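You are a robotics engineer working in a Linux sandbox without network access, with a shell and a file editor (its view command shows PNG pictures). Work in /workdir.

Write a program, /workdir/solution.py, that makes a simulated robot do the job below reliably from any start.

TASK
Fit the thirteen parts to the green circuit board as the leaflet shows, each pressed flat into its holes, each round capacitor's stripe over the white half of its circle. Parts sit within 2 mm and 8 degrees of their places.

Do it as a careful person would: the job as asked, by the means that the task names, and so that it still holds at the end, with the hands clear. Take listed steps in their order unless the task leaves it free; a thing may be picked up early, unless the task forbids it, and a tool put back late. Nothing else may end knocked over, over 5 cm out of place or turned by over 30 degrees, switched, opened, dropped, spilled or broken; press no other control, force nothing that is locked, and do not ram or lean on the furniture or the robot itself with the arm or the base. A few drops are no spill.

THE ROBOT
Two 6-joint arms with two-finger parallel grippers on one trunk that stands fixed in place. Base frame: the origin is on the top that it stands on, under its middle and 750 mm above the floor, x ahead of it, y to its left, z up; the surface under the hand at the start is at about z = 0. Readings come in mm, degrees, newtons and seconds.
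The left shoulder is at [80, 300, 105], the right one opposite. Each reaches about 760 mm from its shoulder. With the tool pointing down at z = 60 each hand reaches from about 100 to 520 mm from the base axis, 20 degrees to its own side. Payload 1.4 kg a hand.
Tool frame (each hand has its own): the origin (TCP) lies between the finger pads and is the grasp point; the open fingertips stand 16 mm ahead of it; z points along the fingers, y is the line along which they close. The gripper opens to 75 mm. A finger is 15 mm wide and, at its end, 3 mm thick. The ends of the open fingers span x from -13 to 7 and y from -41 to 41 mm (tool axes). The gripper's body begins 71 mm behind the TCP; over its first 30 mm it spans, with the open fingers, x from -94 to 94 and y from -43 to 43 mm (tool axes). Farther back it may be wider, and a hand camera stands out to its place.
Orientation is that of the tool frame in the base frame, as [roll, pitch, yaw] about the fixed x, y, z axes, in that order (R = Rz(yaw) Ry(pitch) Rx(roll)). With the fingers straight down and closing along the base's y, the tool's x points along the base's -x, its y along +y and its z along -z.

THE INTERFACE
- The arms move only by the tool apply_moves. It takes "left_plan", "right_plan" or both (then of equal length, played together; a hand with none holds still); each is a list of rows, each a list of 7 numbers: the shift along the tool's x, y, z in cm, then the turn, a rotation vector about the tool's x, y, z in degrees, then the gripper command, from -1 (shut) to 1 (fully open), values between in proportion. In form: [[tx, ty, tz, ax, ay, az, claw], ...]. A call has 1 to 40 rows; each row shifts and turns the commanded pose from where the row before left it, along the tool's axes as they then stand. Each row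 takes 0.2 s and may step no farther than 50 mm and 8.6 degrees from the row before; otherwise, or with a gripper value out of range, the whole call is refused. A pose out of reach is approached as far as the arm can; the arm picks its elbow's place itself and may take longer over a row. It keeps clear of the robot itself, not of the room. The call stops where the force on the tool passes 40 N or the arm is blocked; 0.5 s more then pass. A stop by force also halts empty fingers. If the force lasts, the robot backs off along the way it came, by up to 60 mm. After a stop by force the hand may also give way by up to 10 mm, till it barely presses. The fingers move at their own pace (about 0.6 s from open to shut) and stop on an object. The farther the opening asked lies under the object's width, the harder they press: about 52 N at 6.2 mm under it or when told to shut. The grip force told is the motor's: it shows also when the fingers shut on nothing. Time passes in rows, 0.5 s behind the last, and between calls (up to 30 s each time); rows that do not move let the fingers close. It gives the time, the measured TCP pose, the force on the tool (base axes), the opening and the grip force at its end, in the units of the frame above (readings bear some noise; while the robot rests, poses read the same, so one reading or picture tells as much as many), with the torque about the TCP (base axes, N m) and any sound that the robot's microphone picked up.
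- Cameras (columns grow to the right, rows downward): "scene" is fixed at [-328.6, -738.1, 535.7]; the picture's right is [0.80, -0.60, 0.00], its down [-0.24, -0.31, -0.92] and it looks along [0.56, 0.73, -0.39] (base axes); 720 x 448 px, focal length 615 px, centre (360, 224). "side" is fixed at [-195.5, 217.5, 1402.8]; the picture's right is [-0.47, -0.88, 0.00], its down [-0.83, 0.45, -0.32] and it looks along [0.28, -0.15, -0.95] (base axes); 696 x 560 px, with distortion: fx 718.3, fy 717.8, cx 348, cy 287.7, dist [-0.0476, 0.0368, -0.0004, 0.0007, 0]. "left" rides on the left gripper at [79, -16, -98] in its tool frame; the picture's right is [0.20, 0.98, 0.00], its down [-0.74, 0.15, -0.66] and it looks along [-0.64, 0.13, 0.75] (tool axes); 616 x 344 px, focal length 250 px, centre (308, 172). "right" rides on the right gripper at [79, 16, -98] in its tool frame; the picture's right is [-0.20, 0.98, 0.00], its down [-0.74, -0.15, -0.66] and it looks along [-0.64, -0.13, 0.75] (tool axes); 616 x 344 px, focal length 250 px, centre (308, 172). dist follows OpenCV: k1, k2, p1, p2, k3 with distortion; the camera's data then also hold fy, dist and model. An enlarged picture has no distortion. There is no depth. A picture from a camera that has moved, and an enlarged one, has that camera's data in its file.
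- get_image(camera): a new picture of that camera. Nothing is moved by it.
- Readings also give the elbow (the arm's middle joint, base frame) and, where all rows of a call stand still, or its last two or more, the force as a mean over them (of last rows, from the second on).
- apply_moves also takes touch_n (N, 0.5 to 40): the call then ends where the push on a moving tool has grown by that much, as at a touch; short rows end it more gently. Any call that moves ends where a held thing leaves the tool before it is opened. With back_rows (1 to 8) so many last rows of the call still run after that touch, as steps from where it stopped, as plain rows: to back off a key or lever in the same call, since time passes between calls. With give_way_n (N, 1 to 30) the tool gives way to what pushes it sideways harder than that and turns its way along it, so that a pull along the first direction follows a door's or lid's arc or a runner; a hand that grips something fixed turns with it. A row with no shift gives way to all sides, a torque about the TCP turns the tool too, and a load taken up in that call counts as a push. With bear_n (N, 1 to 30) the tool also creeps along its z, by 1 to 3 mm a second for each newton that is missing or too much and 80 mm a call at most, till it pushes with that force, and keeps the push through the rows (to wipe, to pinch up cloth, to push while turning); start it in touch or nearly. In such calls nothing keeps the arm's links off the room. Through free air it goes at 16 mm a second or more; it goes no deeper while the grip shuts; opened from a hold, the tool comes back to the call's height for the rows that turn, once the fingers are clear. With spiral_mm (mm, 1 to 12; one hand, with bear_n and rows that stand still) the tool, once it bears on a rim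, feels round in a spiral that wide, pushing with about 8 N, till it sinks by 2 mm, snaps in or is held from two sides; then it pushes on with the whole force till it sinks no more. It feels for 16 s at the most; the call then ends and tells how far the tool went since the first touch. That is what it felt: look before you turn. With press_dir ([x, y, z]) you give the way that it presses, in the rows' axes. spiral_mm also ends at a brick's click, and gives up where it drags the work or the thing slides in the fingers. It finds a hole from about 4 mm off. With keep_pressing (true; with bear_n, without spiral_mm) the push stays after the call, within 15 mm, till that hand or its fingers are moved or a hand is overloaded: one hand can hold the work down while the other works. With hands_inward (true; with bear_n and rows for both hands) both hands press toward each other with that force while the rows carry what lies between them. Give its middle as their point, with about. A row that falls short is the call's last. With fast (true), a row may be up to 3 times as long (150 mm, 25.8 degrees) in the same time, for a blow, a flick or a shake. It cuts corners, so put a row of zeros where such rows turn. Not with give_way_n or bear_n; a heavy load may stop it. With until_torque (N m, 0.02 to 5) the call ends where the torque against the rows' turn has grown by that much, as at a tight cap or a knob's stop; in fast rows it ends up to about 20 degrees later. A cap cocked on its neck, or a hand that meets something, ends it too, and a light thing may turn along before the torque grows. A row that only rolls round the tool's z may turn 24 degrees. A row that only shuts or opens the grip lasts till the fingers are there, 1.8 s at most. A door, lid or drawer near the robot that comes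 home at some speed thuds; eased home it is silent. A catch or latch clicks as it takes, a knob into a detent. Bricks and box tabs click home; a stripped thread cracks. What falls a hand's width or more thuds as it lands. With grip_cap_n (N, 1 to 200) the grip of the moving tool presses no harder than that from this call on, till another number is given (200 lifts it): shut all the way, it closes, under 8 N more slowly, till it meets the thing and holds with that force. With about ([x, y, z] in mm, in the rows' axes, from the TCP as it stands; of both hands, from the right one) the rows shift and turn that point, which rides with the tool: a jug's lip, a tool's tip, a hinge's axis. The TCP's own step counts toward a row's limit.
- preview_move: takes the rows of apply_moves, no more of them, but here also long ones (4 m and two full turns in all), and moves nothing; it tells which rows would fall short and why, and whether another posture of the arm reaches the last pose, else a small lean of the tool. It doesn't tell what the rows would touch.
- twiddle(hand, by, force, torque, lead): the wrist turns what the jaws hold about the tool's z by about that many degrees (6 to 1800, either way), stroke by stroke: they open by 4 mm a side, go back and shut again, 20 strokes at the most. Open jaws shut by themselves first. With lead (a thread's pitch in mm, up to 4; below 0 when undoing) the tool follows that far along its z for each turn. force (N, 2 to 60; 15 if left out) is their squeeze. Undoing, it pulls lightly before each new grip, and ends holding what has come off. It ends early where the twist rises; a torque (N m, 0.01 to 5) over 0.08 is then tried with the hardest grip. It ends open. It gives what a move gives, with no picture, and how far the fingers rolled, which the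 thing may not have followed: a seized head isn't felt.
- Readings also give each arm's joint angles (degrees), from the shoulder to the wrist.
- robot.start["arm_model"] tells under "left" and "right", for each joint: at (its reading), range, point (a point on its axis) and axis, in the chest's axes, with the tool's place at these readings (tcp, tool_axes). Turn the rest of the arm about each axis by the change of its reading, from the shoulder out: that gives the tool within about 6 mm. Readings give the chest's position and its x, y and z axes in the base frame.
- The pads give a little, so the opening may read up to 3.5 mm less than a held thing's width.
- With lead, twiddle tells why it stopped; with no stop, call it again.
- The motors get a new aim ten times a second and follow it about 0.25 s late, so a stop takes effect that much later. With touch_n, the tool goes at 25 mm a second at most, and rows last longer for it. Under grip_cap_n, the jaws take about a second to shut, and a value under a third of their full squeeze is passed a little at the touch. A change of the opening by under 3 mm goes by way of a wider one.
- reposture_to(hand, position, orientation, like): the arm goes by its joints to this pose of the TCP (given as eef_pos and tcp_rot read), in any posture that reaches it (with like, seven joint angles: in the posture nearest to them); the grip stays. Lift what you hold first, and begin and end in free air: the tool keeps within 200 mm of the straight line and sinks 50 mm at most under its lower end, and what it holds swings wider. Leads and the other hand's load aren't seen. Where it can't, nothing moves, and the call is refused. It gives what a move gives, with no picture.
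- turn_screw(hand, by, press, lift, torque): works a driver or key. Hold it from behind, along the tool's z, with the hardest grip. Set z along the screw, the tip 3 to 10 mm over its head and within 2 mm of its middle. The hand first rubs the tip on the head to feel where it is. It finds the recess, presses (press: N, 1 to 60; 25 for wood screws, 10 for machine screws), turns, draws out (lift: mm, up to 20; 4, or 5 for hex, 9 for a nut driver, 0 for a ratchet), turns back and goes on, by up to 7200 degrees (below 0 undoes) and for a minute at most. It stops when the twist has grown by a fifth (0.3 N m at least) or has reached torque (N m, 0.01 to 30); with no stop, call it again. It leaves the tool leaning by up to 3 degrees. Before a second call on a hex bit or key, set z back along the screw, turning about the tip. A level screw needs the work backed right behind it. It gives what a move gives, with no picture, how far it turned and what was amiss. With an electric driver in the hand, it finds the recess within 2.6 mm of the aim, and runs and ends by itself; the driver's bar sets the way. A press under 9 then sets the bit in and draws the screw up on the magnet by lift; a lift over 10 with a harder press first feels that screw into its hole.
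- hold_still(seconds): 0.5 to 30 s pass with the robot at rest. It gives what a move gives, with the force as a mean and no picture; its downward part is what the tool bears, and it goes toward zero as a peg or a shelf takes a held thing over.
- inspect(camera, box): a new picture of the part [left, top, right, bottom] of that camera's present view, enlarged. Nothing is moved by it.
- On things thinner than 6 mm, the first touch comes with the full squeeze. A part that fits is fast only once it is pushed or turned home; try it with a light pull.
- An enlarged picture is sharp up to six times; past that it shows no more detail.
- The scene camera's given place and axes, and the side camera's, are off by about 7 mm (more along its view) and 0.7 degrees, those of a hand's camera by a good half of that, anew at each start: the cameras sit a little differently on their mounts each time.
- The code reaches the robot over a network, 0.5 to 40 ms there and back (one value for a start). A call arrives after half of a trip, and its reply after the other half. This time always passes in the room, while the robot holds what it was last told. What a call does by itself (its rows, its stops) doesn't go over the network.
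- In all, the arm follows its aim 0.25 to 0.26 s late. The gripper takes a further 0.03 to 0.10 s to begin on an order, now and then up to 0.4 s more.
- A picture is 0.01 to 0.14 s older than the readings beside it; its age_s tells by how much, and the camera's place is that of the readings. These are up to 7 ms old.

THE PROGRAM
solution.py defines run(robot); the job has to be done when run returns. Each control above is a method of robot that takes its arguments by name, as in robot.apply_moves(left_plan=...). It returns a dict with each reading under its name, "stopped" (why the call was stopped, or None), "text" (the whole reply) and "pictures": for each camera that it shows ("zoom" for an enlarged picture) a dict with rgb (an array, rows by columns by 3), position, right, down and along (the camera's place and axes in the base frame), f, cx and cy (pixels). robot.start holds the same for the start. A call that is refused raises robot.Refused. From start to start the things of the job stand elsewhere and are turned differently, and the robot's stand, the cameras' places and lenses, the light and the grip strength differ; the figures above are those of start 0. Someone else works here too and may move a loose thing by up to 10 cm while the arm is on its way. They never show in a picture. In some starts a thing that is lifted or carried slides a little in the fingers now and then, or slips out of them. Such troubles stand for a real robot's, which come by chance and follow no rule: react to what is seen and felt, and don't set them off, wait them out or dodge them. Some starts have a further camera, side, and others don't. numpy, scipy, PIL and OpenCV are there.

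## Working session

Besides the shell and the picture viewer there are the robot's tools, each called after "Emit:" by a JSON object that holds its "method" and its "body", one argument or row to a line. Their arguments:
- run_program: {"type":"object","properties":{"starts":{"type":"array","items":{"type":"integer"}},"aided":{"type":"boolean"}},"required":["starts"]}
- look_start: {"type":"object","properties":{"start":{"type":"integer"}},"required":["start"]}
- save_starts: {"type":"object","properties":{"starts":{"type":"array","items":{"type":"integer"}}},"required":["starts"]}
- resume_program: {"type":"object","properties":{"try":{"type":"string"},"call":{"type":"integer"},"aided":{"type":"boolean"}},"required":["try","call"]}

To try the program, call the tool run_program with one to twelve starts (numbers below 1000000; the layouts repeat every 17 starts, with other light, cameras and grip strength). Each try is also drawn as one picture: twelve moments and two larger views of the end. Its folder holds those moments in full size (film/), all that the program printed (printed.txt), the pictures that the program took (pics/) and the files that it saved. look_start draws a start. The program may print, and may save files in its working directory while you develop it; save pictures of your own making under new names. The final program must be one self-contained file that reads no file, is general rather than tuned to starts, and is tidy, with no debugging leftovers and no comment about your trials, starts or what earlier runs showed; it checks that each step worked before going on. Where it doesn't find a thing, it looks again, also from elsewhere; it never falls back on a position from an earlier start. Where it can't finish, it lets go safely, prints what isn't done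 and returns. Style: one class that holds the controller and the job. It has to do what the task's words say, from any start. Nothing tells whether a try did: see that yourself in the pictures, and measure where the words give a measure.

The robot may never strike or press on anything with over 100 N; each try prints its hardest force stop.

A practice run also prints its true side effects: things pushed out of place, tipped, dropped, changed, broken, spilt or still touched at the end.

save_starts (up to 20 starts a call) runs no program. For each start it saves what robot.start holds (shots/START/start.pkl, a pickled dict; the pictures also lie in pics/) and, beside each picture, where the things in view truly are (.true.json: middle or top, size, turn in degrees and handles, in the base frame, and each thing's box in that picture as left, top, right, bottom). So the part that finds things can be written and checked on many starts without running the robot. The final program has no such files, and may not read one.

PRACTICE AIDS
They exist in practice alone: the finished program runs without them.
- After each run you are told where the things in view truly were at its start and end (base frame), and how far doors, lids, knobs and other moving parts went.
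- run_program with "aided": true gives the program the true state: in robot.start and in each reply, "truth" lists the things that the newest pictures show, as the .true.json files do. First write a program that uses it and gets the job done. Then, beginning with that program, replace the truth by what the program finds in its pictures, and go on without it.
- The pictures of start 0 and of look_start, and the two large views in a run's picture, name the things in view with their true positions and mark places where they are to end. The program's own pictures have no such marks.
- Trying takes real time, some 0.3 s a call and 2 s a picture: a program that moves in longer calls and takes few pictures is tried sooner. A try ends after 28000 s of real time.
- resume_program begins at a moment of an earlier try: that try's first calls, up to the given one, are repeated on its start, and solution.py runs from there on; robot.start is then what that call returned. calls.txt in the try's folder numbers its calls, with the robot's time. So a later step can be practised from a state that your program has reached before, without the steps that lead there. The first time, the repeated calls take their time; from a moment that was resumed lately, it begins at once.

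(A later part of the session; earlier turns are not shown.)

```bash
cd /workdir && cat src/m_control.py
```

```text
# ---------------------------------------------------------------- the controller and the job

REST = np.array([-55.0, -3.0, 96.0, 74.0, 90.0, 0.0])
SHOULDER = np.array([0.0, 1, 0, 0, 0, 0])
PUSHES = (5.0, 14.0, 23.0)
DETOUR = 14.0
CRUISE = 52.0


class Trouble(Exception):
    """A step did not go as meant."""


class NoWay(Trouble):
    """An arm found no free way, and is where it was."""


class Missing(Trouble):
    """A part does not lie as it was thought to."""


class BoardFitter:
    """The controller of both arms, and the job."""

    def __init__(self, robot):
        self.robot = robot
        self.reply = robot.start
        self.rng = np.random.default_rng(0)
        self.aim = {hand: self.reading(hand) for hand in HANDS}
        self.width = {hand: OPEN for hand in HANDS}
        self.arm = {hand: arm_model(hand, USUAL_ERRORS) for hand in HANDS}
        self.white = {hand: np.ones(3) for hand in HANDS}
        self.held = {hand: None for hand in HANDS}
        self.kinds = {name: build_kind(name) for name in KINDS}
        self.print_model = board_model()
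        self.board = None
        self.sightings = []
        self.parts = []
        self.stances = {}
        self.snaps = 0
        self.failures = []
        self.fixed, self.guard = stand_blocks(), guard_blocks()
        self.fixtures, self.oddments = [], []
        self.walls = self.unexplored = [wall_block(380, 2000, True), wall_block(385, 2000, False)]

    # ------------------------------------------------------------ readings

    def reading(self, hand):
        R = Rotation.from_euler("xyz", self.reply[hand + "_tcp_rot"], degrees=True).as_matrix()
        return pose(R, self.reply[hand + "_eef_pos"])

    def opening(self, hand):
        return float(self.reply[hand + "_gripper_width"])

    def joints(self, hand):
        return inverse(hand, self.reading(hand))[0]

    def aimed_joints(self, hand):
        return inverse(hand, self.aim[hand])[0]

    def joint_errors(self, hand, q, trail=0.0):
        return (error_causes(hand, q, trail) * self.arm[hand].joints).sum(-2)

    def true_joints(self, hand):
        q = self.joints(hand)
        return q + self.joint_errors(hand, q, q - self.aimed_joints(hand))

    def motor_joints(self, hand, q, trail=0.0):
        """The readings at which the joints truly stand at q."""
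        return q - self.joint_errors(hand, q - self.arm[hand].joints[0], trail)

    def tool_at(self, hand, q):
        return self.arm[hand].foot @ forward(hand, q)

    def tool(self, hand):
        """The tool's true pose."""
        return self.tool_at(hand, self.true_joints(hand))

    def solve(self, hand, T):
        """True joint angles for tool poses, and the room that their readings have within the joints' ranges."""
        q, room = inverse(hand, inv(self.arm[hand].foot) @ T)
        motor = q - self.arm[hand].joints[0]
        return q, np.minimum(room + 3, np.minimum(motor - JOINT_LOW, JOINT_HIGH - motor).min(-1))

    # ------------------------------------------------------------ pictures

    def look(self, hand, target=None, span=None):
        """A view from a hand's camera; with a target, enlarged to show so many mm around it from top to bottom."""
        if target is None:
            picture = self.robot.get_image(camera=hand)["pictures"][hand]
        else:
            whole = self.lens(hand, self.tool(hand))
            pixel, depth = project(whole, np.asarray(target, float))
            size = np.array(whole.rgb.shape[1::-1])
            half = size / 2 * np.clip(span * whole.f / depth / size[1], 1 / 6, 1)
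            middle = np.clip(pixel + 0.5, half, size - half)
            picture = self.robot.inspect(camera=hand, box=np.r_[middle - half, middle + half].round(2).tolist())["pictures"]["zoom"]
        axes = rot(rotvec(np.stack([picture[name] for name in ("right", "down", "along")], 1)))
        q = inverse(hand, pose(axes @ camera_mount(hand)[:3, :3].T, self.reply[hand + "_eef_pos"]))[0]
        view = Record(rgb=picture["rgb"], f=picture["f"], centre=np.array([picture["cx"], picture["cy"]]) - 0.5, tones=None,
                      hand=hand, q=q, trail=q - self.aimed_joints(hand), white=self.white[hand], doubt=1e-3)
        view.tool = self.tool_at(hand, q + self.joint_errors(hand, q, view.trail))
        view.camera = view.tool @ self.arm[hand].mount
        view.screens = [(view.tool, finger_screen(round(self.opening(hand))))]
        if distance(self.tool(OTHER[hand]), view.camera) < 350:
            view.screens.append((self.tool(OTHER[hand]), finger_screen(round(self.opening(OTHER[hand])))))
        return view

    def lens(self, hand, T):
        """The frame of a hand camera's whole picture at a tool pose."""
        picture = self.robot.start["pictures"][hand]
        return Record(rgb=picture["rgb"], f=picture["f"], centre=np.array([picture["cx"], picture["cy"]]) - 0.5,
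                      camera=T @ self.arm[hand].mount)

    def shown(self, hand, T, points, border=12):
        """Which points a hand's camera shows, clear of its own fingers, from each of many tool poses."""
        view = self.lens(hand, np.eye(4))
        local = carry(inv(T), points)
        pixels, depth = project(view, local)
        shown = in_picture(view, pixels, border) & (depth > 50)
        shown[shown] = ~hidden(finger_screen(round(self.width[hand])), local[shown], view.camera[:3, 3], 3.0)
        return shown

    def viewpoints(self, hand, points, near, far, steep, count=3000, margin=18.0):
        """Free postures from which a hand's camera shows most of some points, and the camera's places there."""
        target = np.mean(points, axis=0)
        rise = self.rng.uniform(np.sin(np.radians(steep[0])), np.sin(np.radians(steep[1])), count)
        around = axis_rot(2, self.rng.uniform(0, 360, count))
        out = around[:, :, 0] * np.sqrt(1 - rise ** 2)[:, None] + UP * rise[:, None]
        facing = np.stack([around[:, :, 1], np.cross(-out, around[:, :, 1]), -out], -1) @ axis_rot(2, self.rng.uniform(0, 360, count))
        askance = rot(self.rng.uniform(-1, 1, (count, 3)) * (20, 25, 0))
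        eyes = target + out * self.rng.uniform(near, far, (count, 1))
        T = pose(facing @ askance, eyes) @ inv(self.arm[hand].mount)
        q, room = self.solve(hand, T)
        k = np.flatnonzero(room > 6)
        k = k[self.shown(hand, T[k], points).mean(1) > 0.8]
        k = k[self.height(hand, q[k]) > CRUISE + 5]
        k = k[self.clearance(hand, q[k]) > margin]
        return q[k], eyes[k]

    # ------------------------------------------------------------ room

    def tool_balls(self, hand):
        balls = [finger_balls(self.width[hand]), hand_balls(hand)]
        part = self.held[hand]
        if part:
            balls.append(place_balls(part.grip, part.kind.balls))
        return np.concatenate(balls)

    def body(self, hand, q=None):
        return arm_balls(hand, self.arm[hand].foot, self.true_joints(hand) if q is None else q, self.tool_balls(hand))

    def blocks(self, without=None):
        return self.fixed + self.fixtures + self.walls + self.oddments + [p.block for p in self.parts if p.block and p is not without]

    @staticmethod
    def room_around(balls, blocks, other):
        """How far an arm's balls stay from blocks, from the arm itself and from other balls."""
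        itself = ball_gaps(balls[..., :3, :], balls[..., LINKS:, :]) + 10
        other = other + (np.arange(other.shape[-2]) < LINKS)[:, None] * (0, 0, 0, 20)
        return np.minimum(np.minimum(gaps(balls[..., 3:, :], blocks), itself), ball_gaps(balls, other))

    def clearance(self, hand, q):
        return self.room_around(self.body(hand, q), self.blocks() + self.guard, self.body(OTHER[hand]))

    def height(self, hand, q):
        """How high the lowest point of a hand and its load is."""
        balls = place_balls(self.tool_at(hand, q), self.tool_balls(hand))
        return (balls[..., 2] - balls[..., 3]).min(-1)

    def route(self, hand, start, goal, margin=14.0):
        """Corners of a free path between true joint angles, or None."""
        tests = [(measure, np.minimum(measure(hand, np.array([start, goal])) - 1.5, least), least)
                 for measure, least in ((self.height, CRUISE), (self.clearance, margin))]

        def free(way):
            path = np.r_[[start], joint_path(hand, [start, *way], 0.4)]
            T = forward(hand, path)
            near = np.stack([distance(T, T[k]) + 2 * angle_between(T, T[k]) for k in (0, -1)], 1)
            return all((measure(hand, path) >= np.minimum((ends + 0.12 * near).min(1), least)).all() for measure, ends, least in tests)

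        if free([goal]):
            return [goal]
        ends = forward(hand, np.array([start, goal]))
        for spread in (0.3, 0.6, 1.0, 1.6):
            lifts = self.rng.normal(size=(50, 1, 3)) * 40 + self.rng.normal(size=(50, 2, 3)) * 20 + (-20, 0, 70)
            pairs, room = inverse(hand, pose(None, spread * lifts) @ ends @ shift(0, 0, -30 * spread))
            pairs = pairs[room.min(1) > -60].clip(JOINT_LOW + 6, JOINT_HIGH - 6)
            middles = (start + goal) / 2 + spread * (self.rng.normal(size=(50, 1, 6)) * (12, 15, 15, 25, 20, 25) + (0, -12, 0, -10, 0, 0))
            middles = middles.clip(JOINT_LOW + 6, JOINT_HIGH - 6)
            ways = [*pairs, *middles, *(np.array([a, m[0], b]) for (a, b), m in zip(pairs, middles))]
            for way in sorted(ways, key=lambda way: np.abs(np.diff([start, *way, goal], axis=0)).max(1).sum()):
                if self.clearance(hand, way).min() > tests[1][1].min() and free([*way, goal]):
                    return [*way, goal]
        return None

    # ------------------------------------------------------------ moves

    def rows(self, hand, aims):
        """The plan that takes a hand's commanded pose through some poses, with its wanted opening or its grip."""
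        claw = -1.0 if self.held[hand] else float(np.clip(2 * self.width[hand] / OPEN - 1, -1, 1))
        poses = np.concatenate([[self.aim[hand]], aims])
        steps = untwist(inv(poses[:-1]) @ poses[1:]) / [10, 10, 10, 1, 1, 1]
        return {hand + "_plan": [row + [claw] for row in steps.tolist()]}

    def permitted(self, hand, commands):
        """How many of some closely spaced joint commands the robot's own guard lets pass."""
        picks = np.unique(np.linspace(0, len(commands) - 1, 40).round().astype(int))
        text = self.robot.preview_move(**self.rows(hand, forward(hand, commands[picks])))["text"]
        short = re.search(r"fall short: rows? (\d+)", text)
        return picks[int(short[1]) - 1] if short else len(commands)

    def follow(self, hand, commands):
        """Lead the joints' commands through these values."""
        aims = forward(hand, joint_path(hand, [self.aimed_joints(hand), *commands]))
        for some in np.split(aims, range(40, len(aims), 40)):
            self.reply = self.robot.apply_moves(**self.rows(hand, some))
            self.aim[hand] = some[-1]
            self.snaps += "snap" in str(self.reply.get("heard"))
            if self.reply["stopped"] or "out of reach" in self.reply["text"]:
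                reason = "was stopped" if self.reply["stopped"] else "fell short"
                self.resume(hand)
                raise Trouble(f"the {hand} arm {reason}")

    def resume(self, hand):
        """A move that ends early leaves the commanded pose unknown: set it anew, to where the tool is."""
        self.aim[hand] = self.reading(hand)
        try:
            self.reply = self.robot.reposture_to(hand=hand, position=list(self.reply[hand + "_eef_pos"]),
                                                 orientation=list(self.reply[hand + "_tcp_rot"]),
                                                 like=list(self.reply[hand + "_joint angles"]))
        except self.robot.Refused:
            pass

    def set_fingers(self, hand, width):
        self.width[hand] = min(width, OPEN)
        self.follow(hand, [self.aimed_joints(hand)] * 2)

    def travel(self, hand, goal, onward=()):
        """Go through free air to true joint angles, provided that the arm may go on from there to some tool poses."""
        start = self.true_joints(hand)
        for margin in (14.0, 26.0, 40.0):
            way = self.route(hand, start, goal, margin)
            if way is None:
                break
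            way = np.array([start, *way])
            leads = np.clip(np.diff(way, axis=0), -1, 1) * friction_lag(hand, way[1:])
            path = joint_path(hand, [self.aimed_joints(hand), *(self.motor_joints(hand, way[1:], -leads) + leads)])
            further = [self.motor_joints(hand, self.solve(hand, T)[0]) for T in onward]
            whole = np.r_[path, joint_path(hand, [path[-1], path[-1], *further])]
            passed = self.permitted(hand, whole)
            if passed == len(whole):
                return self.run_along(hand, np.r_[[self.aimed_joints(hand)], path])
            if passed >= len(path) - 1:
                break
        raise NoWay(f"no free way for the {hand} arm")

    def run_along(self, hand, path):
        """Follow a path of joint commands and ease in at its end; if something is in the way, go back."""
        try:
            self.follow(hand, np.r_[path[1:-1], path[-2] + (path[-1] - path[-2]) * np.array([[0.7], [0.93], [1.0]])])
        except Trouble as trouble:
            reached = np.argmin(np.abs(path - self.joints(hand)).max(1))
            self.follow(hand, path[:max(reached, 1)][::-1])
            self.resume(hand)
            raise NoWay(trouble) from None

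    def tour(self, hand, postures):
        """Go to each of some postures that has a free way, the nearest first, and yield there."""
        todo = list(postures)
        if todo:
            self.rest(OTHER[hand])
        while todo:
            try:
                self.travel(hand, todo.pop(np.argmin(np.abs(todo - self.true_joints(hand)).max(1))))
            except NoWay:
                continue
            yield

    def is_out(self, hand):
        return np.abs(self.true_joints(hand) - REST).max() > 6

    def rest(self, hand):
        if self.is_out(hand):
            self.travel(hand, REST)

    def straight(self, hand, T, stride):
        """Commands that take the tool straight to a true pose, each joint's leading by its friction."""
        start = self.tool(hand)
        count = int(max(distance(start, T), 2 * angle_between(start, T)) / stride) + 2
        q, room = self.solve(hand, blend(start, T, np.sin(np.pi / 2 * np.linspace(0, 1, count + 1)[1:] ** 1.2)))
        if room.min() < -2:
            raise Trouble(f"the {hand} arm can't reach that far")
        lead = np.clip((q[-1] - self.true_joints(hand)) / 0.3, -1, 1) * friction_lag(hand, q[-1])
        return self.motor_joints(hand, np.r_[q, q[-1:]], -lead) + lead

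    def glide(self, hand, T, stride=10.0, bias=0.0):
        self.follow(hand, self.straight(hand, T, stride) + bias)

    def hover_for(self, hand, T, back):
        """A pose, back from T by a vector and a little askew, from which every joint has some way to go to T."""
        hovers = shift(back) @ T @ twist(self.rng.uniform(-1, 1, (200, 6)) * (1.0, 1.0, 1.0, 3.0, 3.0, 3.0))
        q, room = self.solve(hand, hovers)
        way = np.abs(q - self.solve(hand, T)[0]) / (0.7, 1.5, 1.5, 1.5, 1.5, 1.5)
        return hovers[np.argmax(np.minimum(way, 1.2).min(1) + 0.1 * np.minimum(way, 1).sum(1) + np.minimum(room - 3, 0))]

    def joint_miss(self, hand, T):
        return np.clip(self.solve(hand, T)[0] - self.true_joints(hand), -1.2, 1.2)

    def dock(self, hand, hover, T, tolerance, bias=0.0):
        """Come from a hover to a pose, anew until the fingertips lie within a tolerance along the tool's axes."""
        for attempt in range(5):
            if attempt:
                bias = np.clip(bias + 0.7 * self.joint_miss(hand, T), -1.5, 1.5)
                self.glide(hand, hover)
            self.glide(hand, T, 6.0, bias)
            miss = carry(inv(T) @ self.tool(hand), [[0, 0, TIP]])[0] - (0, 0, TIP)
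            if (np.abs(miss) < np.multiply(tolerance, 1 + 0.3 * attempt)).all():
                return
            if np.linalg.norm(miss) > 7 - attempt:
                break
        self.failures.append((hand, T))
        self.glide(hand, hover)
        raise Trouble(f"the {hand} fingers did not get to their place")
```

```bash
cd /workdir && cat src/o_survey.py src/p_plan.py
```

```text
    # ------------------------------------------------------------ finding the parts

    def scan(self, spots, count):
        """Whole pictures from above that between them show each of some spots from several places."""
        for hand in HANDS:
            self.rest(hand)
        hands, postures, eyes, worth = [], [], [], []
        for hand in (hand for hand in HANDS if not self.held[hand]):
            self.width[hand] = OPEN
            q, places = (np.concatenate(a) for a in zip(*(self.viewpoints(hand, [spot], 230, 380, (60, 90), 300)
                                                          for spot in self.rng.choice(spots, 40))))
            rays = spots - places[:, None]
            steep = ramp(-unit(rays)[..., 2], 0.6, 0.9) * ramp(np.linalg.norm(rays, axis=-1), 600, 350)
            hands += [hand] * len(q)
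            postures += list(q)
            eyes += list(places)
            worth += list(steep * self.shown(hand, self.tool_at(hand, q), spots, 6))
        need, fresh, chosen, views = np.ones(len(spots)), np.ones(len(eyes)), [], []
        for _ in range(min(count, len(eyes))):
            k = np.argmax(fresh * (worth @ need))
            need *= 1 - 0.6 * worth[k]
            fresh *= ramp(np.linalg.norm(eyes - eyes[k], axis=1), 10, 130)
            chosen.append(k)
        for hand in HANDS:
            for _ in self.tour(hand, [postures[k] for k in chosen if hands[k] == hand]):
                views.append(self.look(hand))
                views[-1].arms = np.r_[self.body(hand)[:LINKS - 2], self.body(OTHER[hand])]
        return views

    def two_views(self, spot, span, hands=HANDS):
        """Close views of a spot from two sides, by the hand that gets there best."""
        for near, far in ((140, 230), (200, 340), (280, 480)):
            for hand in sorted(hands, key=lambda hand: (abs(spot[1] - SIDE[hand] * BASE_Y) - 120 * self.is_out(hand))):
                if self.held[hand]:
                    continue
                self.rest(OTHER[hand])
                self.width[hand] = OPEN
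                q, eyes = self.viewpoints(hand, corners(16, 16, 10) + spot, near, far, (42, 85), 5000)
                outlooks, views = unit(eyes - spot), []
                cost = -4 * self.unblocked(spot, eyes) - 1.5 * outlooks[:, 2]
                for _ in range(4 if len(q) > 10 else 0):
                    k = np.argmin(cost + np.abs(q - self.true_joints(hand)).max(1) / 80)
                    apart = np.degrees(np.arccos(np.clip(outlooks @ outlooks[k], -1, 1)))
                    try:
                        self.travel(hand, q[k])
                    except NoWay:
                        cost += 3 * ramp(apart, 25, 10)
                        continue
                    views.append(self.look(hand, spot, span))
                    views[-1].doubt = 0.8
                    if len(views) == 2:
                        return views
                    cost += 5 * ramp(apart, 45, 0)
        return []

    def unblocked(self, spot, eyes):
        """The share of the sight lines to a spot's surroundings that no obstacle crosses, for each eye."""
        ends = corners(9, 9, 0.0)[::2] + spot
        lines = ends[:, None] + unit(eyes[:, None] - ends)[:, :, None] * np.array([8, 16, 25, 36, 50, 75, 110.0])[:, None]
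        blocks = [b for b in self.blocks() if gaps(np.r_[spot, 0.0][None], [b]) > 1]
        return (gaps(np.concatenate([lines, 0 * lines[..., :1]], -1), blocks, 5.0) > 0).mean(1)

    def floor_at(self, spot):
        """The height of what lies under a spot."""
        return max((2 * b.half[2] for b in self.fixtures if covered(b, spot)), default=0.0)

    def examine(self, spot, kinds, doubt=6.0):
        """Look closely at a spot; the best fit of one of some kinds of part there, or None."""
        floor = self.floor_at(spot)
        centre = np.r_[spot[:2], floor + 10]
        half = max(kind.model.radius for kind in kinds) + 2.5 * doubt
        views = self.two_views(centre, 2 * half)
        if not views:
            return None
        maps = [cue_maps(self.screen(view), centre, half) for view in views]
        trials = [(*rough_poses(kind, maps, centre, floor, self.rng, doubt, 4000), kind) for kind in kinds]
        fits = []
        for poses, _, kind in sorted(trials, key=lambda trial: -trial[1][0])[:3]:
            fit = find_pose(kind, views, maps, poses)
            if convincing(fit):
                fit.kind = kind
                fits.append(fit)
        return best_fit(fits)

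    def lacking(self):
        """The kinds of which not all parts are found."""
        found = [part.kind.name for part in self.parts]
        return [kind for name, kind in self.kinds.items() if found.count(name) < [step[0] for step in STEPS].count(name)]

    def take_in(self, fit):
        """Note a part that was found. Of too many of one kind, the loose one that fits worst is dropped."""
        part = Record(kind=fit.kind, quality=fit.support + 0.3 * fit.colour, slot=None, grip=None, fitted=False, sure=True, handovers=0)
        self.lay(part, fit.pose)
        self.oddments = [b for b in self.oddments if not covered(b, fit.pose[:3, 3], 10)]
        wanted = any(kind is fit.kind for kind in self.lacking())
        self.parts.append(part)
        if not wanted:
            self.forget(min((p for p in self.loose() if p.kind is fit.kind), key=lambda p: p.quality))

    def loose(self):
        return [part for part in self.parts if not part.fitted and not self.holder(part)]

    def forget(self, part):
        self.parts = [other for other in self.parts if other is not part]

    def survey(self, around=None):
        """Look for the parts that are lacking, all over the bench or round a place."""
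        cells = bench_cells(self.board)
        spots = cells[15:190:13, 40:-35:13].reshape(-1, 3)
        if around is not None:
            spots = spots[np.argsort(np.linalg.norm(spots - around, axis=1))[:50]]
        chart = chart_bench(self.scan(spots, 16 if around is None else 5), cells, self.fixtures + self.fixed[1:])
        if around is None and (self.walls is self.unexplored):
            self.walls = back_blocks(chart)
        for part in self.loose():
            if chart.odd[footprint(part.kind, part.pose, cells, 0)].mean() < 0.4:
                self.forget(part)
        tried = np.zeros(chart.odd.shape, bool)
        place = self.board[:3, 3] if around is None else around
        unlikely = ramp(np.linalg.norm(cells - place, axis=-1), *((470, 520) if around is None else (110, 200)))
        for _ in range(32 if around is None else 6):
            for part in self.loose():
                chart.small &= ~footprint(part.kind, part.pose, cells, 6)
            depth = blob_depths(chart)
            merit = np.minimum(depth, 8) + 0.15 * depth - 6 * unlikely
            merit[tried | (depth < 5)] = -np.inf
            near = 1 - np.linalg.norm(cells - self.tool(max(HANDS, key=self.is_out))[:3, 3], axis=-1) / 120
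            k = np.unravel_index(np.argmax(merit + near * (merit > 8)), merit.shape)
            if merit[k] < 2 or not self.lacking():
                break
            fit = self.examine(cells[k], self.kinds.values())
            if fit:
                self.take_in(fit)
            tried |= np.linalg.norm(cells - cells[k], axis=-1) < (9 if fit else 12 + depth[k])
        if around is None:
            self.oddments = blob_blocks(chart)

    # ------------------------------------------------------------ choosing grasps

    def pose_cost(self, hand, part, T, widths):
        """How awkward tool poses are for a hand that comes down to them with these openings."""
        q, room = self.solve(hand, T)
        cost = 2 * shortfall(np.minimum(room, self.solve(hand, shift(0, 0, 35) @ T)[1]), 3, 14) + 5 * (1 + T[:, 2, 2])
        for failed in (P for by, P in self.failures if by == hand):
            cost += 4 * ramp(distance(T, failed), 25, 3) * ramp(angle_between(T, failed), 40, 5)
        k = np.flatnonzero(np.isfinite(cost))
        if len(k):
            spot = T[k, :3, 3].mean(0)
            blocks = [b for b in self.blocks(part) if gaps(np.r_[spot, 0.0][None], [b], 150.0) < 150]
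            cost[k] += 0.5 * shortfall(skin_gaps(T[k], widths[k], blocks), 0.3, 1.2)
            k = np.flatnonzero(np.isfinite(cost))
            cost[k] += 3 * shortfall(skin_gaps(shift(0, 0, 4) @ T[k], widths[k], blocks), 0.8, 4.5)
            k = np.flatnonzero(np.isfinite(cost))
        if len(k):
            balls = arm_balls(hand, self.arm[hand].foot, q[k], np.r_[hand_balls(hand), finger_balls(35)])
            cost[k] += 2 * shortfall(self.room_around(balls[:, :-14], self.blocks(part), self.body(OTHER[hand], REST)), 4, 20)
            cost[k] += 4 * shortfall(gaps(balls[:, 3:], self.guard), -18, 12)
        return cost

    def pick_grasps(self, hand, part, P):
        """The grasps by which a hand can take a part that lies at P, their costs and their openings."""
        G = grasps(part.kind, P, 45)
        G = G[(carry(P @ G, [[TIP_MIDDLE, 0, TIP]])[:, 0, 2] > 0) & (self.solve(hand, P @ G)[1] > 3)]
        cost = hold_cost(part.kind, G)
        G, cost = G[np.isfinite(cost)], cost[np.isfinite(cost)]
        widths = grasp_width(part.kind, G)
        wide, narrow = (self.pose_cost(hand, part, P @ G, widths + extra) + extra_cost for extra, extra_cost in ((14, 0), (7, 1)))
        return Record(poses=G, cost=cost + np.minimum(wide, narrow), openings=widths + np.where(wide <= narrow, 14, 7))

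    def slot_costs(self, hand, part, G):
        """For each way round that a part may sit in its place, how awkward grasps are there."""
        costs = []
        for way in part.kind.symmetries:
            T = self.board @ part.slot @ way @ G
            lean = 4 * shortfall(-T[:, 2, 2], np.cos(np.radians(36)), np.cos(np.radians(12)))
            costs.append(lean + self.pose_cost(hand, part, T, grasp_width(part.kind, G) + 5))
        return np.array(costs)

    def slot_grasps(self, hand, part):
        """A choice of the grasps with which a hand can fit a part, and their costs."""
        G = grasps(part.kind, np.eye(4), 31)
        G = G[(np.abs(G[:, 2, 1]) < 0.01) & (carry(G, [[TIP_MIDDLE, 0, TIP]])[:, 0, 2] > 3)]
        cost = 1.5 * hold_cost(part.kind, G)
        G, cost = G[np.isfinite(cost)], cost[np.isfinite(cost)]
        cost += self.slot_costs(hand, part, G).min(0)
        k = np.argsort(cost)[:min(400, np.isfinite(cost).sum())]
        return G[k], cost[k]

    def pair_cost(self, giver, kind, given, taken):
        """How tight it is for the other hand to take a part by these grasps while the giver holds it by one."""
        D, cost = inv(given) @ taken, np.zeros(len(taken))
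        own, widths = grasp_width(kind, given), grasp_width(kind, taken)
        for width in np.unique(widths):
            k, least = np.flatnonzero(widths == width), np.full(len(taken), np.inf)
            for open_own, open_other, back in ((0, 0, 0), (0, 12, 0), (12, 0, 0), (0, 12, 14), (12, 0, 14)):
                if len(k):
                    fingers, bodies = hand_gaps(giver, own + open_own, OTHER[giver], width + open_other, D[k] @ shift(0, 0, -back))
                    least[k] = np.minimum(least[k], np.minimum(fingers, bodies / 4))
                    k = k[least[k] > 0.8]
            cost[widths == width] = 5 * shortfall(least[widths == width], 0.8, 4.0)
        return cost

    def meeting(self, giver, D):
        """The giver's joint angles at which the other hand best reaches the pose D in the giver's tool frame, or None."""
        taker, blocks = OTHER[giver], self.fixed + self.guard + self.walls + [block(np.eye(4), 2000, 2000, (0, 40))]

        def stance(hand, q):
            return arm_balls(hand, self.arm[hand].foot, q, np.r_[finger_balls(40), hand_balls(hand)])

        if giver not in self.stances:
            T = pose(Rotation.random(60000, random_state=0).as_matrix(), self.rng.uniform((170, -190, 80), (330, 190, 260), (60000, 3)))
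            q, room = self.solve(giver, T)
            T, q = T[room > 8], q[room > 8]
            free = self.room_around(stance(giver, q), blocks, self.body(taker, REST)) > 22
            self.stances[giver] = T[free], q[free]
        T, q = self.stances[giver]
        other, room = self.solve(taker, T @ D)
        T, q, other, room = T[room > 8], q[room > 8], other[room > 8], room[room > 8]
        if not len(T):
            return None
        room = np.minimum(room, self.solve(taker, T @ D @ shift(0, 0, -50))[1])
        one, two = stance(giver, q), stance(taker, other)
        apart = np.minimum(self.room_around(two, blocks, one[:, :LINKS]), ball_gaps(one, two[:, :LINKS]) - 20)
        over_board = (np.abs(carry(inv(self.board), T[:, :3, 3])[:, :2]) < np.add(BOARD_HALF, 25)).all(1)
        cost = shortfall(room, 6, 22) + shortfall(apart, 6, 30) + T[:, 2, 3] / 150 + 0.3 * over_board
        return q[np.argmin(cost)] if np.isfinite(cost.min()) else None

    def plan_handover(self, giver, part, given, given_cost):
        """The best pair of one of the giver's grasps and a grasp with which the other hand can fit the part, or None."""
        taken, taken_cost = self.slot_grasps(OTHER[giver], part)
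        if not (len(taken) and len(given)):
            return None
        costs, unpaired = taken_cost + given_cost[:, None], np.ones(len(given), bool)
        for _ in range(len(given) + 25):
            a, b = np.unravel_index(np.argmin(costs + 0.3 * unpaired[:, None]), costs.shape)
            if not np.isfinite(costs[a, b]):
                break
            if unpaired[a]:
                costs[a] += self.pair_cost(giver, part.kind, given[a], taken)
                unpaired[a] = False
                continue
            joints = self.meeting(giver, inv(given[a]) @ taken[b])
            if joints is not None:
                return Record(cost=costs[a, b] + 2, given=a, taken=taken[b], joints=joints)
            costs[np.ix_(angle_between(given, given[a]) < 5, angle_between(taken, taken[b]) < 5)] = np.inf
        return None

    def plan_pick(self, part, P):
        """The best way to take a part that lies at P: to fit it at once, to hand it over, or only to move it."""
        options = {hand: self.pick_grasps(hand, part, P) for hand in HANDS}
        options = {hand: option for hand, option in options.items() if np.isfinite(option.cost).any()}
        plans = []

        def offer(hand, k, cost):
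            plans.append(Record(cost=cost, hand=hand, grasp=options[hand].poses[k], opening=options[hand].openings[k]))

        for hand, option in options.items():
            k = np.argsort(option.cost)[:1500]
            direct = option.cost[k] + self.slot_costs(hand, part, option.poses[k]).min(0)
            offer(hand, k[np.argmin(direct)], direct.min())
            offer(hand, k[0], option.cost[k[0]] + DETOUR)
        for hand, option in options.items():
            if min(plan.cost for plan in plans) > option.cost.min() + 3:
                k = varied(option.poses, option.cost, 70)
                handover = self.plan_handover(hand, part, option.poses[k], option.cost[k])
                if handover:
                    offer(hand, k[handover.given], handover.cost)
        return min(plans, key=lambda plan: plan.cost, default=None)
```

```bash
cd /workdir && cat src/q_handle.py src/r_job.py; cat x_dev.py
```

```text
    # ------------------------------------------------------------ watching a part

    def view_of(self, hand, part, P, margin=12.0):
        model = part.kind.model
        return self.look(hand, carry(P, [model.middle])[0], 2 * (model.radius + margin))

    def screen(self, view, without=None):
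        """Tell a view of the parts that may hide things in it."""
        others = [p for p in self.parts if p is not without and p.block and distance(p.pose, view.camera) < 260]
        view.screens = view.screens + [(p.pose, p.kind.model.body) for p in others]
        return view

    def regard(self, hand, part, P, covariance, search):
        """A part's pose as a hand's camera shows it, some mm at most from where it should be."""
        fit = follow_part(part.kind, self.screen(self.view_of(hand, part, P, 8 + search), part), P, covariance, search)
        if not convincing(fit):
            raise Missing(f"the {part.kind.name} is not where it was")
        return fit.pose

    def regard_held(self, hand, part, depth=0.2, view=None):
        """Find how a part lies in the fingers. Its distance from the camera is known to a depth already."""
        view = view or self.view_of(hand, part, self.tool(hand) @ part.grip)
        P = view.tool @ squared(part.kind, part.grip)
        ray = unit(carry(P, [part.kind.model.middle])[0] - view.camera[:3, 3])
        for loose in (1.0, 3.5):
            covariance = doubts(view.tool, np.full(3, 2.0 * loose), (1.5, 5 * loose, 1.5))
            covariance[:3, :3] += (depth ** 2 - 4) * loose ** 2 * np.outer(ray, ray)
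            covariance[3:, 3:] += 100 * part.kind.round * np.outer(P[:3, 2], P[:3, 2])
            fit = follow_part(part.kind, view, P, covariance, 3 * loose)
            if convincing(fit):
                part.grip = inv(view.tool) @ fit.pose
                return fit
        raise Trouble(f"the {part.kind.name} doesn't show in the {hand} hand")

    def regard_board(self, view, board):
        """The board's pose as a close view shows it."""
        fit = refine(self.print_model, board, [view], WIDE + FINE, belief(board, doubts(board, (2.5, 2.5, 2.5), (0.3, 0.3, 0.4))))
        if not fit or fit.support < 0.45:
            raise Trouble("the board's print doesn't show")
        return fit.pose

    def regard_both(self, hand, part, board):
        """See the held part and the board at once: the board's pose, the part's pose and the camera's place."""
        view = self.look(hand, carry(self.tool(hand) @ part.grip, [[0, 0, 4]])[0], 95)
        P = self.regard_held(hand, part, view=view).pose
        view.screens.append((P, part.kind.model.body))
        return self.regard_board(self.screen(view), board), P, view.camera[:3, 3]

    # ------------------------------------------------------------ taking and letting go

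    def lay(self, part, P):
        part.pose, part.block = P, None if P is None else part_block(part.kind, P)

    def holder(self, part):
        return next((hand for hand in HANDS if self.held[hand] is part), None)

    def holds(self, hand):
        part = self.held[hand]
        return abs(self.opening(hand) + 1.2 - grasp_width(part.kind, inv(part.grip))) < 3.6

    def grasp(self, hand, part, P):
        """Shut the fingers on a part that is at P."""
        part.grip, self.held[hand] = squared(part.kind, inv(self.tool(hand)) @ P), part
        self.follow(hand, [self.aimed_joints(hand)] * 2)
        if not self.holds(hand):
            self.held[hand] = None
            self.set_fingers(hand, self.width[hand])
            raise Missing(f"the {hand} fingers missed the {part.kind.name}")
        self.width[hand] = self.opening(hand)

    def let_go(self, hand, extra):
        """Stop pushing, and open the fingers by so much more than the held part's width."""
        self.follow(hand, [self.joints(hand)])
        part, self.held[hand] = self.held[hand], None
        self.set_fingers(hand, float(grasp_width(part.kind, inv(part.grip))) + extra)

    def rise(self, hand, height):
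        """Go straight up, or as much that way as the arm can."""
        T = self.tool(hand)
        inward = unit(((BASE_X, SIDE[hand] * BASE_Y, 0) - T[:3, 3]) * (1, 1, 0))
        goals = pose(None, [share * height * (UP + slant * inward) for slant in (0, 0.3, -0.3, 0.8) for share in (1, 0.7)]) @ T
        self.glide(hand, goals[np.argmax(np.minimum(self.solve(hand, goals)[1], 0))], 9.0)

    def pick(self, part):
        plan = self.plan_pick(part, part.pose)
        if plan is None:
            raise Missing(f"no hand can take the {part.kind.name}")
        hand, kind = plan.hand, part.kind
        self.rest(OTHER[hand])
        self.width[hand] = plan.opening
        T = part.pose @ plan.grasp
        across = unit(UP - T[:3, 1] * T[2, 1])
        back = across * (12 + carry(part.pose, kind.body)[:, 2].max() - carry(T, [[0, 0, TIP]])[0, 2])
        self.travel(hand, self.solve(hand, self.hover_for(hand, T, back))[0])
        covariance = doubts(np.eye(4), (3, 3, 1), (2, 2, 4))
        covariance[3:, 3:] += 100 * kind.round * np.outer(part.pose[:3, 2], part.pose[:3, 2])
        P = self.regard(hand, part, part.pose, covariance, 8)
        T = P @ unrolled(kind, P, part.pose) @ plan.grasp
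        self.lay(part, P)
        hover = self.hover_for(hand, T, back)
        self.glide(hand, hover)
        self.dock(hand, hover, T, (2.0, 1.3, 1.2))
        self.grasp(hand, part, P)
        part.block = None
        self.rise(hand, 30)
        self.regard_held(hand, part, 1.2)

    def hand_over(self, giver, part, plan):
        taker, kind = OTHER[giver], part.kind
        self.rest(taker)
        grip = part.grip
        self.travel(giver, plan.joints)
        P = self.regard_held(giver, part).pose
        if distance(grip, part.grip) > 1.5 or angle_between(grip, part.grip) > 12:
            return
        self.width[taker] = float(grasp_width(kind, plan.taken)) + 12
        self.travel(taker, self.solve(taker, P @ plan.taken @ shift(0, 0, -48))[0])
        covariance = doubts(np.eye(4), (2.5, 2.5, 2.5), (1.5, 1.5, 1.5))
        seen = self.regard(taker, part, P, covariance, 9)
        T = seen @ unrolled(kind, seen, P) @ plan.taken
        self.glide(taker, T @ shift(0, 0, -22))
        seen = self.regard(taker, part, P, covariance, 9)
        T = seen @ unrolled(kind, seen, P) @ plan.taken
        hover = self.hover_for(taker, T, -16 * T[:3, 2])
        self.glide(taker, hover)
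        self.dock(taker, hover, T, (1.2, 1.2, 1.2))
        self.grasp(taker, part, seen)
        self.follow(giver, [self.joints(giver)])
        self.held[giver] = None
        self.set_fingers(giver, self.width[giver] + 13)
        self.glide(taker, self.tool(taker) @ shift(0, 0, -45), 8.0)
        self.regard_held(taker, part, 1.2)
        part.handovers += 1
        self.rest(giver)

    def put_down(self, hand, part):
        """Lay a held part on a free spot of the bench, as it lay before, where both hands can get at it."""
        kind, count = part.kind, 1500
        spots = self.rng.uniform((110, -170, 0), (360, 170, 0), (count, 3))
        room = gaps(np.c_[spots + 20 * UP, np.zeros(count)][:, None], [b for b in self.blocks() if b.pose[2, 3] > -50], 75.0)
        R = axis_rot(2, self.rng.uniform(0, 360, count)) @ part.pose[:3, :3]
        P = pose(R, spots - R @ kind.centre)
        P[:, 2, 3] -= carry(P, np.r_[kind.body, kind.tips])[:, :, 2].min(1)
        T = shift(0, 0, 1.5) @ P @ inv(part.grip)
        reach = np.min([self.solve(h, T)[1] for h in HANDS], axis=0)
        cost = 4 * shortfall(room - kind.model.radius, 8, 50) + ramp(reach, 25, -20) + np.abs(spots[:, 1]) / 150
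        cost += self.pose_cost(hand, part, shift(0, 0, 2) @ T, np.full(count, self.width[hand] + 12))
        best = varied(P, cost, 12)
        if not len(best):
            raise Trouble(f"no free spot for the {kind.name}")
        k = min(best, key=lambda k: cost[k] + self.pick_grasps(OTHER[hand], part, P[k]).cost.min(initial=20))
        self.rest(OTHER[hand])
        self.travel(hand, self.solve(hand, shift(0, 0, 35) @ T[k])[0])
        self.glide(hand, shift(0, 0, -3) @ T[k], 6.0)
        self.let_go(hand, 12)
        self.lay(part, P[k])
        part.sure, part.handovers = False, 0
        self.rise(hand, 45)

    # ------------------------------------------------------------ fitting a held part

    def line_up(self, hand, part, seat, bias):
        """Poise the pins so that the shoulder alone can lower them into their holes.

        Joints stick and slip on small moves, so the hand comes in anew until it lands well. Gives the shoulder's way to go.
        """
        kind = part.kind
        q = self.solve(hand, seat @ shift(0, 0, PIN_LENGTH) @ inv(part.grip))[0]

        def tips(q):
            return carry(inv(seat) @ self.tool_at(hand, q) @ part.grip, kind.tips)

        sink = (tips(q) - tips(q + SHOULDER))[:, 2].mean()
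        poised = self.tool_at(hand, q - SHOULDER * 4.5 / sink)
        hover = self.hover_for(hand, poised, 9 * UP)
        for attempt in range(12):
            self.glide(hand, hover)
            self.glide(hand, poised, 5.0, bias)
            way = tips(self.true_joints(hand))[:, 2].min() / sink
            landing = tips(self.true_joints(hand) + SHOULDER * way)
            if np.linalg.norm((landing - kind.tips)[:, :2], axis=1).max() < 0.45 + 0.06 * attempt:
                break
            bias[:] = np.clip(bias + max(0.7 - 0.1 * attempt, 0.35) * self.joint_miss(hand, poised), -1.5, 1.5)
        return way + 2.0 / sink

    def pushing(self, hand, T, point, force):
        """Joint commands that push down with a force at a point of the tool frame, once the tool is at T."""
        q = self.solve(hand, T)[0]
        lead = push_leads(hand, q, point, -force * UP)
        return self.motor_joints(hand, q, -lead) + lead

    def press(self, hand, part, seat, force):
        goal = self.pushing(hand, seat @ inv(part.grip), part.grip[:3, 3], force)
        self.follow(hand, np.linspace(self.aimed_joints(hand), goal, 5)[[1, 2, 3, 4, 4]])

    def insert(self, hand, part):
        kind = part.kind
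        slot = part.slot @ kind.symmetries[np.argmin(self.slot_costs(hand, part, inv(part.grip)[None]))]
        self.rest(OTHER[hand])
        self.travel(hand, self.solve(hand, self.board @ slot @ shift(0, 0, 45) @ inv(part.grip))[0])
        board = self.regard_both(hand, part, self.board)[0]
        bias = np.zeros(6)
        for attempt in range(14):
            self.glide(hand, board @ slot @ shift(0, 0, 16) @ inv(part.grip), 7.0)
            board = self.regard_both(hand, part, board)[0]
            doubt = self.rng.normal(size=6) * (0.4, 0.4, 0, 0, 0, 12 if kind.round else 0) * (attempt > 3)
            seat = board @ slot @ twist(doubt)
            way = self.line_up(hand, part, seat, bias)
            start, snaps = self.aimed_joints(hand), self.snaps
            way += (self.joints(hand) - start + friction_lag(hand, start)) @ SHOULDER
            self.follow(hand, start + SHOULDER * np.linspace(0, way, 5)[1:, None])
            for force in PUSHES:
                self.press(hand, part, board @ slot, force)
                seen, P, eye = self.regard_both(hand, part, board)
                state = seating(kind, seen @ slot, P, eye)
                snapped = self.snaps > snaps
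                if (snapped and force > PUSHES[0]) or (state.home and force == PUSHES[-1]):
                    return self.release(hand, part, slot)
                if not (state.entered or snapped) or (force > PUSHES[0] and not state.deep):
                    break
            part.grip = inv(self.tool(hand)) @ shift(state.to_surface) @ self.tool(hand) @ part.grip
            self.follow(hand, [self.joints(hand)])
        self.rise(hand, 35)
        raise Trouble(f"the {kind.name} did not go into its holes")

    def release(self, hand, part, slot):
        """Let go of a part that sits in its holes, and see from above that it stays there."""
        T, width = self.tool(hand), self.width[hand] + 6
        spare = skin_gaps(T[None], width, [p.block for p in self.parts if p.block])[0]
        self.let_go(hand, 5 + np.clip(2 * (spare - 2), 0, 6))
        self.lay(part, self.board @ slot)
        part.seat, part.fitted = slot, True
        self.rise(hand, 12 + carry(part.pose, part.kind.body)[:, 2].max() - carry(T, [[0, 0, TIP]])[0, 2])

    # ------------------------------------------------------------ the job

    def advance(self, part):
        """Take a part one step on toward its place."""
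        hand = self.holder(part)
        if hand is None:
            return self.pick(part) if part.sure else self.find_again(part)
        grasp = inv(part.grip)[None]
        direct = self.slot_costs(hand, part, grasp).min() + hold_cost(part.kind, grasp)[0].clip(0, 5)
        handover = self.plan_handover(hand, part, grasp, np.zeros(1)) if direct > 4 and part.handovers < 2 else None
        if handover and handover.cost + 2 * part.handovers < direct:
            self.hand_over(hand, part, handover)
        elif np.isfinite(direct):
            self.insert(hand, part)
        else:
            self.put_down(hand, part)

    def find_again(self, part):
        self.forget(part)
        spot = carry(part.pose, [part.kind.centre])[0]
        fit = self.examine(spot, [part.kind], 8.0)
        if fit:
            self.take_in(fit)
        else:
            self.survey(spot)

    def recover(self):
        """After a step went wrong: see what the hands still hold, and get them clear."""
        for hand in HANDS:
            part = self.held[hand]
            if part and not self.holds(hand):
                self.held[hand] = None
                if not self.holder(part):
                    self.lay(part, self.tool(hand) @ part.grip)
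                    part.sure = False
                self.set_fingers(hand, self.width[hand] + 10)
        for hand in HANDS:
            if self.is_out(hand) and self.tool(hand)[2, 3] < 75:
                self.rise(hand, 40)

    def fit_step(self, name, slot):
        """Fit one part of a kind to a place; False if that fails again and again."""
        for _ in range(30):
            loose = [part for part in self.parts if part.kind.name == name and not part.fitted]
            part = min(loose, key=lambda part: (not self.holder(part), distance(part.pose, self.board)), default=None)
            try:
                if part is None:
                    self.survey()
                    continue
                part.slot = slot
                self.advance(part)
                if part.fitted:
                    return True
            except Trouble as trouble:
                self.report(trouble)
                if part and isinstance(trouble, Missing):
                    part.sure = False
                self.recover()
        return False

    def report(self, trouble):
        print(f"{self.reply['time_s']:.0f} s: {trouble}")

    def prepare(self):
        for hand in HANDS:
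            self.resume(hand)
        self.withdraw()
        self.find_board()
        for hand in HANDS:
            self.calibrate(hand)
            self.white[hand] = grey_tint(self.look(hand).rgb)
        self.fixtures = fixture_blocks(self.board)

    def work(self):
        self.prepare()
        self.survey()
        for name, u, v in STEPS:
            self.fit_step(name, shift(u, v, 0))
        for hand in HANDS:
            self.rest(hand)


def run(robot):
    BoardFitter(robot).work()
import time, pickle, traceback, os, json, copy
np.set_printoptions(precision=2,suppress=True,linewidth=220)
TN={'black mains inlet':'inlet','yellow film capacitor':'film capacitor','blue varistor':'varistor','mains choke':'choke','large black capacitor':'large capacitor','yellow transformer':'transformer','green terminal block':'terminal','copper rod coil':'coil','small green capacitor':'small capacitor','silver heat sink':'silver heat sink','black heat sink':'black heat sink'}
OPT=json.load(open('/workdir/opt.json')) if os.path.exists('/workdir/opt.json') else {}
LOG=open('log.txt','w');os.makedirs('v',exist_ok=True)
MOVES=open('moves.pkl','wb')
def say(*a): print(*a,file=LOG,flush=True)
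class Skip(Exception):pass
class Counter:
    def __init__(s,robot,n=0): s._r=robot;s.n=n;s.start=robot.start;s.Refused=robot.Refused
    def __getattr__(s,name):
        f=getattr(s._r,name)
        def g(**k):
            s.n+=1;r=f(**k)
            if r.get('stopped'):say('  !! call',s.n,name,'stopped:',r['stopped'],'|',r['text'][:260].replace('\n',' ; '))
            elif name in('apply_moves','reposture_to'):
                odd=[l for l in r['text'].split('\n') if l and 'allow a turn' not in l and not l.startswith(('time_s','left_','right_','chest'))]
                if odd:say('  ?? call',s.n,odd)
                pass
            elif name=='preview_move' and 'every row' not in r['text']:say('  ?? preview',s.n,r['text'][:170].replace('\n',' ; '),'of',len(list(k.values())[0]))
            for key in r:
                if 'sound' in key or 'heard' in key:
                    if r[key]:say('  !! call',s.n,key,r[key])
            return r
        return g
def slim(v):
    d={k:x for k,x in vars(v).items() if k not in('tones','rgb','screens')};d['jpg']=cv2.imencode('.jpg',v.rgb[:,:,::-1],[1,96])[1];d['screens']=list(v.screens);return d
_seating=seating
def seating(kind,seat,P,eye):
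    r=_seating(kind,seat,P,eye);t=-(r.off[:2]@r.ray[:2])/(r.ray[:2]@r.ray[:2]);c=r.off+t*r.ray
    say('     seat: off',r.off,'turn',r.turn,'ray',r.ray,'axis at h %.1f stray %.1f t %.1f'%(c[2],np.hypot(*c[:2]),t),'HOME' if r.home else 'entered' if r.entered else 'out');return r
_follow_part=follow_part
def follow_part(kind,view,P,cov,search):
    f=_follow_part(kind,view,P,cov,search);d=slim(view);d.update(kind=kind.name,guess=P,cov=cov,search=search,fit=f and f.pose);pickle.dump(d,open('v/%04d.pkl'%view.n,'wb'))
    if f:
        m=[kind.model.middle];ch=np.r_[(carry(f.pose,m)-carry(P,m))[0]@view.tool[:3,:3],rotvec(f.pose@inv(P))@view.tool[:3,:3]]
        say('     #%d fit'%view.n,ch,'sup %.2f col %.2f len %.0f swell %.1f'%(f.support,f.colour,f.length,f.swell))
    else:say('     #%d no fit'%view.n)
    return f
class Dev(BoardFitter):
    troubles=0;t0=0
    def look(s,*a,**k):
        v=super().look(*a,**k);v.n=s.robot.n;return v
    def follow(s,h,commands):
        q0=s.aimed_joints(h)
        try:super().follow(h,commands)
        finally:
            t=s.joints(h)-s.aimed_joints(h);pickle.dump(dict(n=s.robot.n,hand=h,q0=q0,commands=np.array(commands),q=s.joints(h),other=s.joints(OTHER[h]),text=s.reply['text'],width=s.opening(h),other_width=s.opening(OTHER[h])),MOVES);MOVES.flush()
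            if np.abs(t).max()>2.5:say('  trail call',s.robot.n,h,t,'q',s.joints(h))
    def report(s,t): s.troubles+=1;say('  TROUBLE',type(t).__name__,t,'@',[f.name for f in traceback.extract_tb(t.__traceback__)][2:])
    def stamp(s,*a): say('[%d %.0fs cpu %.0f]'%(s.robot.n,s.reply['time_s'],time.process_time()),*a)
    def save(s):
        d={k:v for k,v in vars(s).items() if k not in('robot','kinds','print_model','stances','parts','held','reply')}
        d['parts']=[{**vars(p),'kind':p.kind.name} for p in s.parts];d['held']={h:next((i for i,p in enumerate(s.parts) if p is s.held[h]),None) for h in HANDS}
        d['reply']={k:v for k,v in s.reply.items() if k!='pictures'};d['n']=s.robot.n;d['start_pictures']=s.robot.start['pictures'] if 'left' in s.robot.start.get('pictures',{}) else None
        pickle.dump(d,open('v/ck%04d.pkl'%s.robot.n,'wb'))
    def fit_step(s,name,slot):
        s.stamp('=========',name);s.troubles=0;s.t0=s.reply['time_s']
        if s.reply['time_s']>OPT.get('limit',1e9):raise SystemExit('time')
        try:r=super().fit_step(name,slot)
        except Skip:
            r=False
            for h in HANDS:
                if s.held[h]:s.put_down(h,s.held[h])
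        s.stamp('done' if r else 'FAILED',name);return r
    def advance(s,part):
        if s.troubles>=OPT.get('troubles',99) or s.reply['time_s']-s.t0>OPT.get('step_limit',1e9):raise Skip()
        s.save();return super().advance(part)
    def plan_pick(s,part,P):
        r=super().plan_pick(part,P)
        if r:say('   plan',r.hand,'cost %.1f'%r.cost,'at',carry(P,[part.kind.centre])[0].round(),'up',P[2,:3],'tip',carry(r.grasp,[[TIP_MIDDLE,0,TIP]])[0].round(1),'lean %.0f open %.0f'%(np.degrees(np.arccos(-(P@r.grasp)[2,2])),r.opening))
        return r
    def pick(s,part): s.stamp('pick');return super().pick(part)
    def hand_over(s,h,part,plan): s.stamp('hand_over',h,'cost %.1f'%plan.cost,'taken tip',carry(plan.taken,[[TIP_MIDDLE,0,TIP]])[0].round(1),'z',plan.taken[:3,2]);return super().hand_over(h,part,plan)
    def insert(s,h,part): s.stamp('insert',h,'tip',carry(inv(part.grip),[[TIP_MIDDLE,0,TIP]])[0].round(1),'z',part.grip[2,:3]);return super().insert(h,part)
    def put_down(s,h,part): s.stamp('put_down',h);return super().put_down(h,part)
    def dock(s,h,hover,T,*a):
        n=s.robot.n;s.docking=T
        try:super().dock(h,hover,T,*a)
        finally:s.docking=None
    docking=None
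    def glide(s,h,T,*a):
        super().glide(h,T,*a)
        if s.docking is T:say('       land',untwist(inv(T)@s.tool(h)),'room %.0f'%s.clearance(h,s.true_joints(h)),'F',s.reply[h+'_wrist_force'])
    def grasp(s,h,part,P):
        try:super().grasp(h,part,P)
        finally:say('     grasp opening %.1f of %.1f force %.0f'%(s.opening(h),grasp_width(part.kind,inv(part.grip)),s.reply[h+'_gripper_force']))
    def line_up(s,h,part,seat,bias):
        n=s.robot.n;r=super().line_up(h,part,seat,bias);say('    line_up',(s.robot.n-n)//2,'bias',bias);return r
    def press(s,h,part,seat,force):
        super().press(h,part,seat,force);say('    press',force,'kin',untwist(inv(seat)@s.tool(h)@part.grip),'F',s.reply[h+'_wrist_force'])
    def regard_board(s,view,board):
        r=super().regard_board(view,board);d=untwist(inv(board)@r)
        if np.abs(d).max()>.6:say('     board moved',d)
        return r
    def two_views(s,*a,**k):
        s.last=super().two_views(*a,**k);return s.last
    def examine(s,spot,kinds,*a):
        f=super().examine(spot,kinds,*a);vs=s.last;del s.last
        if vs:pickle.dump(dict(views=[slim(v) for v in vs],spot=spot,floor=s.floor_at(spot),kinds=[k.name for k in kinds],fit=f and (f.kind.name,f.pose,f.slides)),open('v/ex%04d.pkl'%s.robot.n,'wb'))
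        s.stamp('examine',np.round(spot),*((f.kind.name,carry(f.pose,[f.kind.model.middle])[0].round(),'up',f.pose[2,:3],'sup %.2f col %.2f score %.0f lead %.1f'%(f.support,f.colour,f.score,f.lead)) if f else ('nothing',len(vs))));return f
    if OPT.get('truth'):
        def survey(s):
            if s.parts:raise Skip()
            vs=s.scan(s.bench_spots(),16);pickle.dump([slim(v) for v in vs],open('scan.pkl','wb'));s.save();s.stamp('scanned')
            s.unexplored=[block(shift(388,0,0)@turn(0,18,0),(0,300),(s.board[1,3]-200,s.board[1,3]+260),(0,290)),block(np.eye(4),(400,600),(s.board[1,3]+280,2000),(0,70))]
            s.floors=[block(s.board,123,64,(-22,0)),block(s.board,(-330,-155),(-90,102),(-22,-8)),block(s.board,(155,330),(-90,102),(-22,-8))]
            ts=[t for t in s.robot.start['truth'] if t['name'] in TN]
            for t in sorted(ts,key=lambda t:t['centre'][1]):
                f=s.examine(np.array(t['centre'],float),[s.kinds[TN[t['name']]]])
                if f:s.take_in(f)
def run(robot):
    if OPT.get('resume'):
        d=pickle.load(open(OPT['resume'],'rb'));R=Counter(robot,d.pop('n'));R.start={**d['reply'],'pictures':d.pop('start_pictures')};c=Dev(R);vars(c).update(d)
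        c.parts=[Record(**{**p,'kind':c.kinds[p['kind']]}) for p in d['parts']];c.held={h:None if i is None else c.parts[i] for h,i in d['held'].items()}
        say('resumed',d['reply']['time_s'],robot.start.get('time_s'))
        for name,u,v in STEPS:
            if not any(p.fitted and distance(p.slot,shift(u,v,0))<1 for p in c.parts):c.fit_step(name,shift(u,v,0))
        return
    c=Dev(Counter(robot))
    try:c.work()
    except BaseException:say(traceback.format_exc())
    import resource;c.stamp('end','rss',resource.getrusage(resource.RUSAGE_SELF).ru_maxrss//1000)
```

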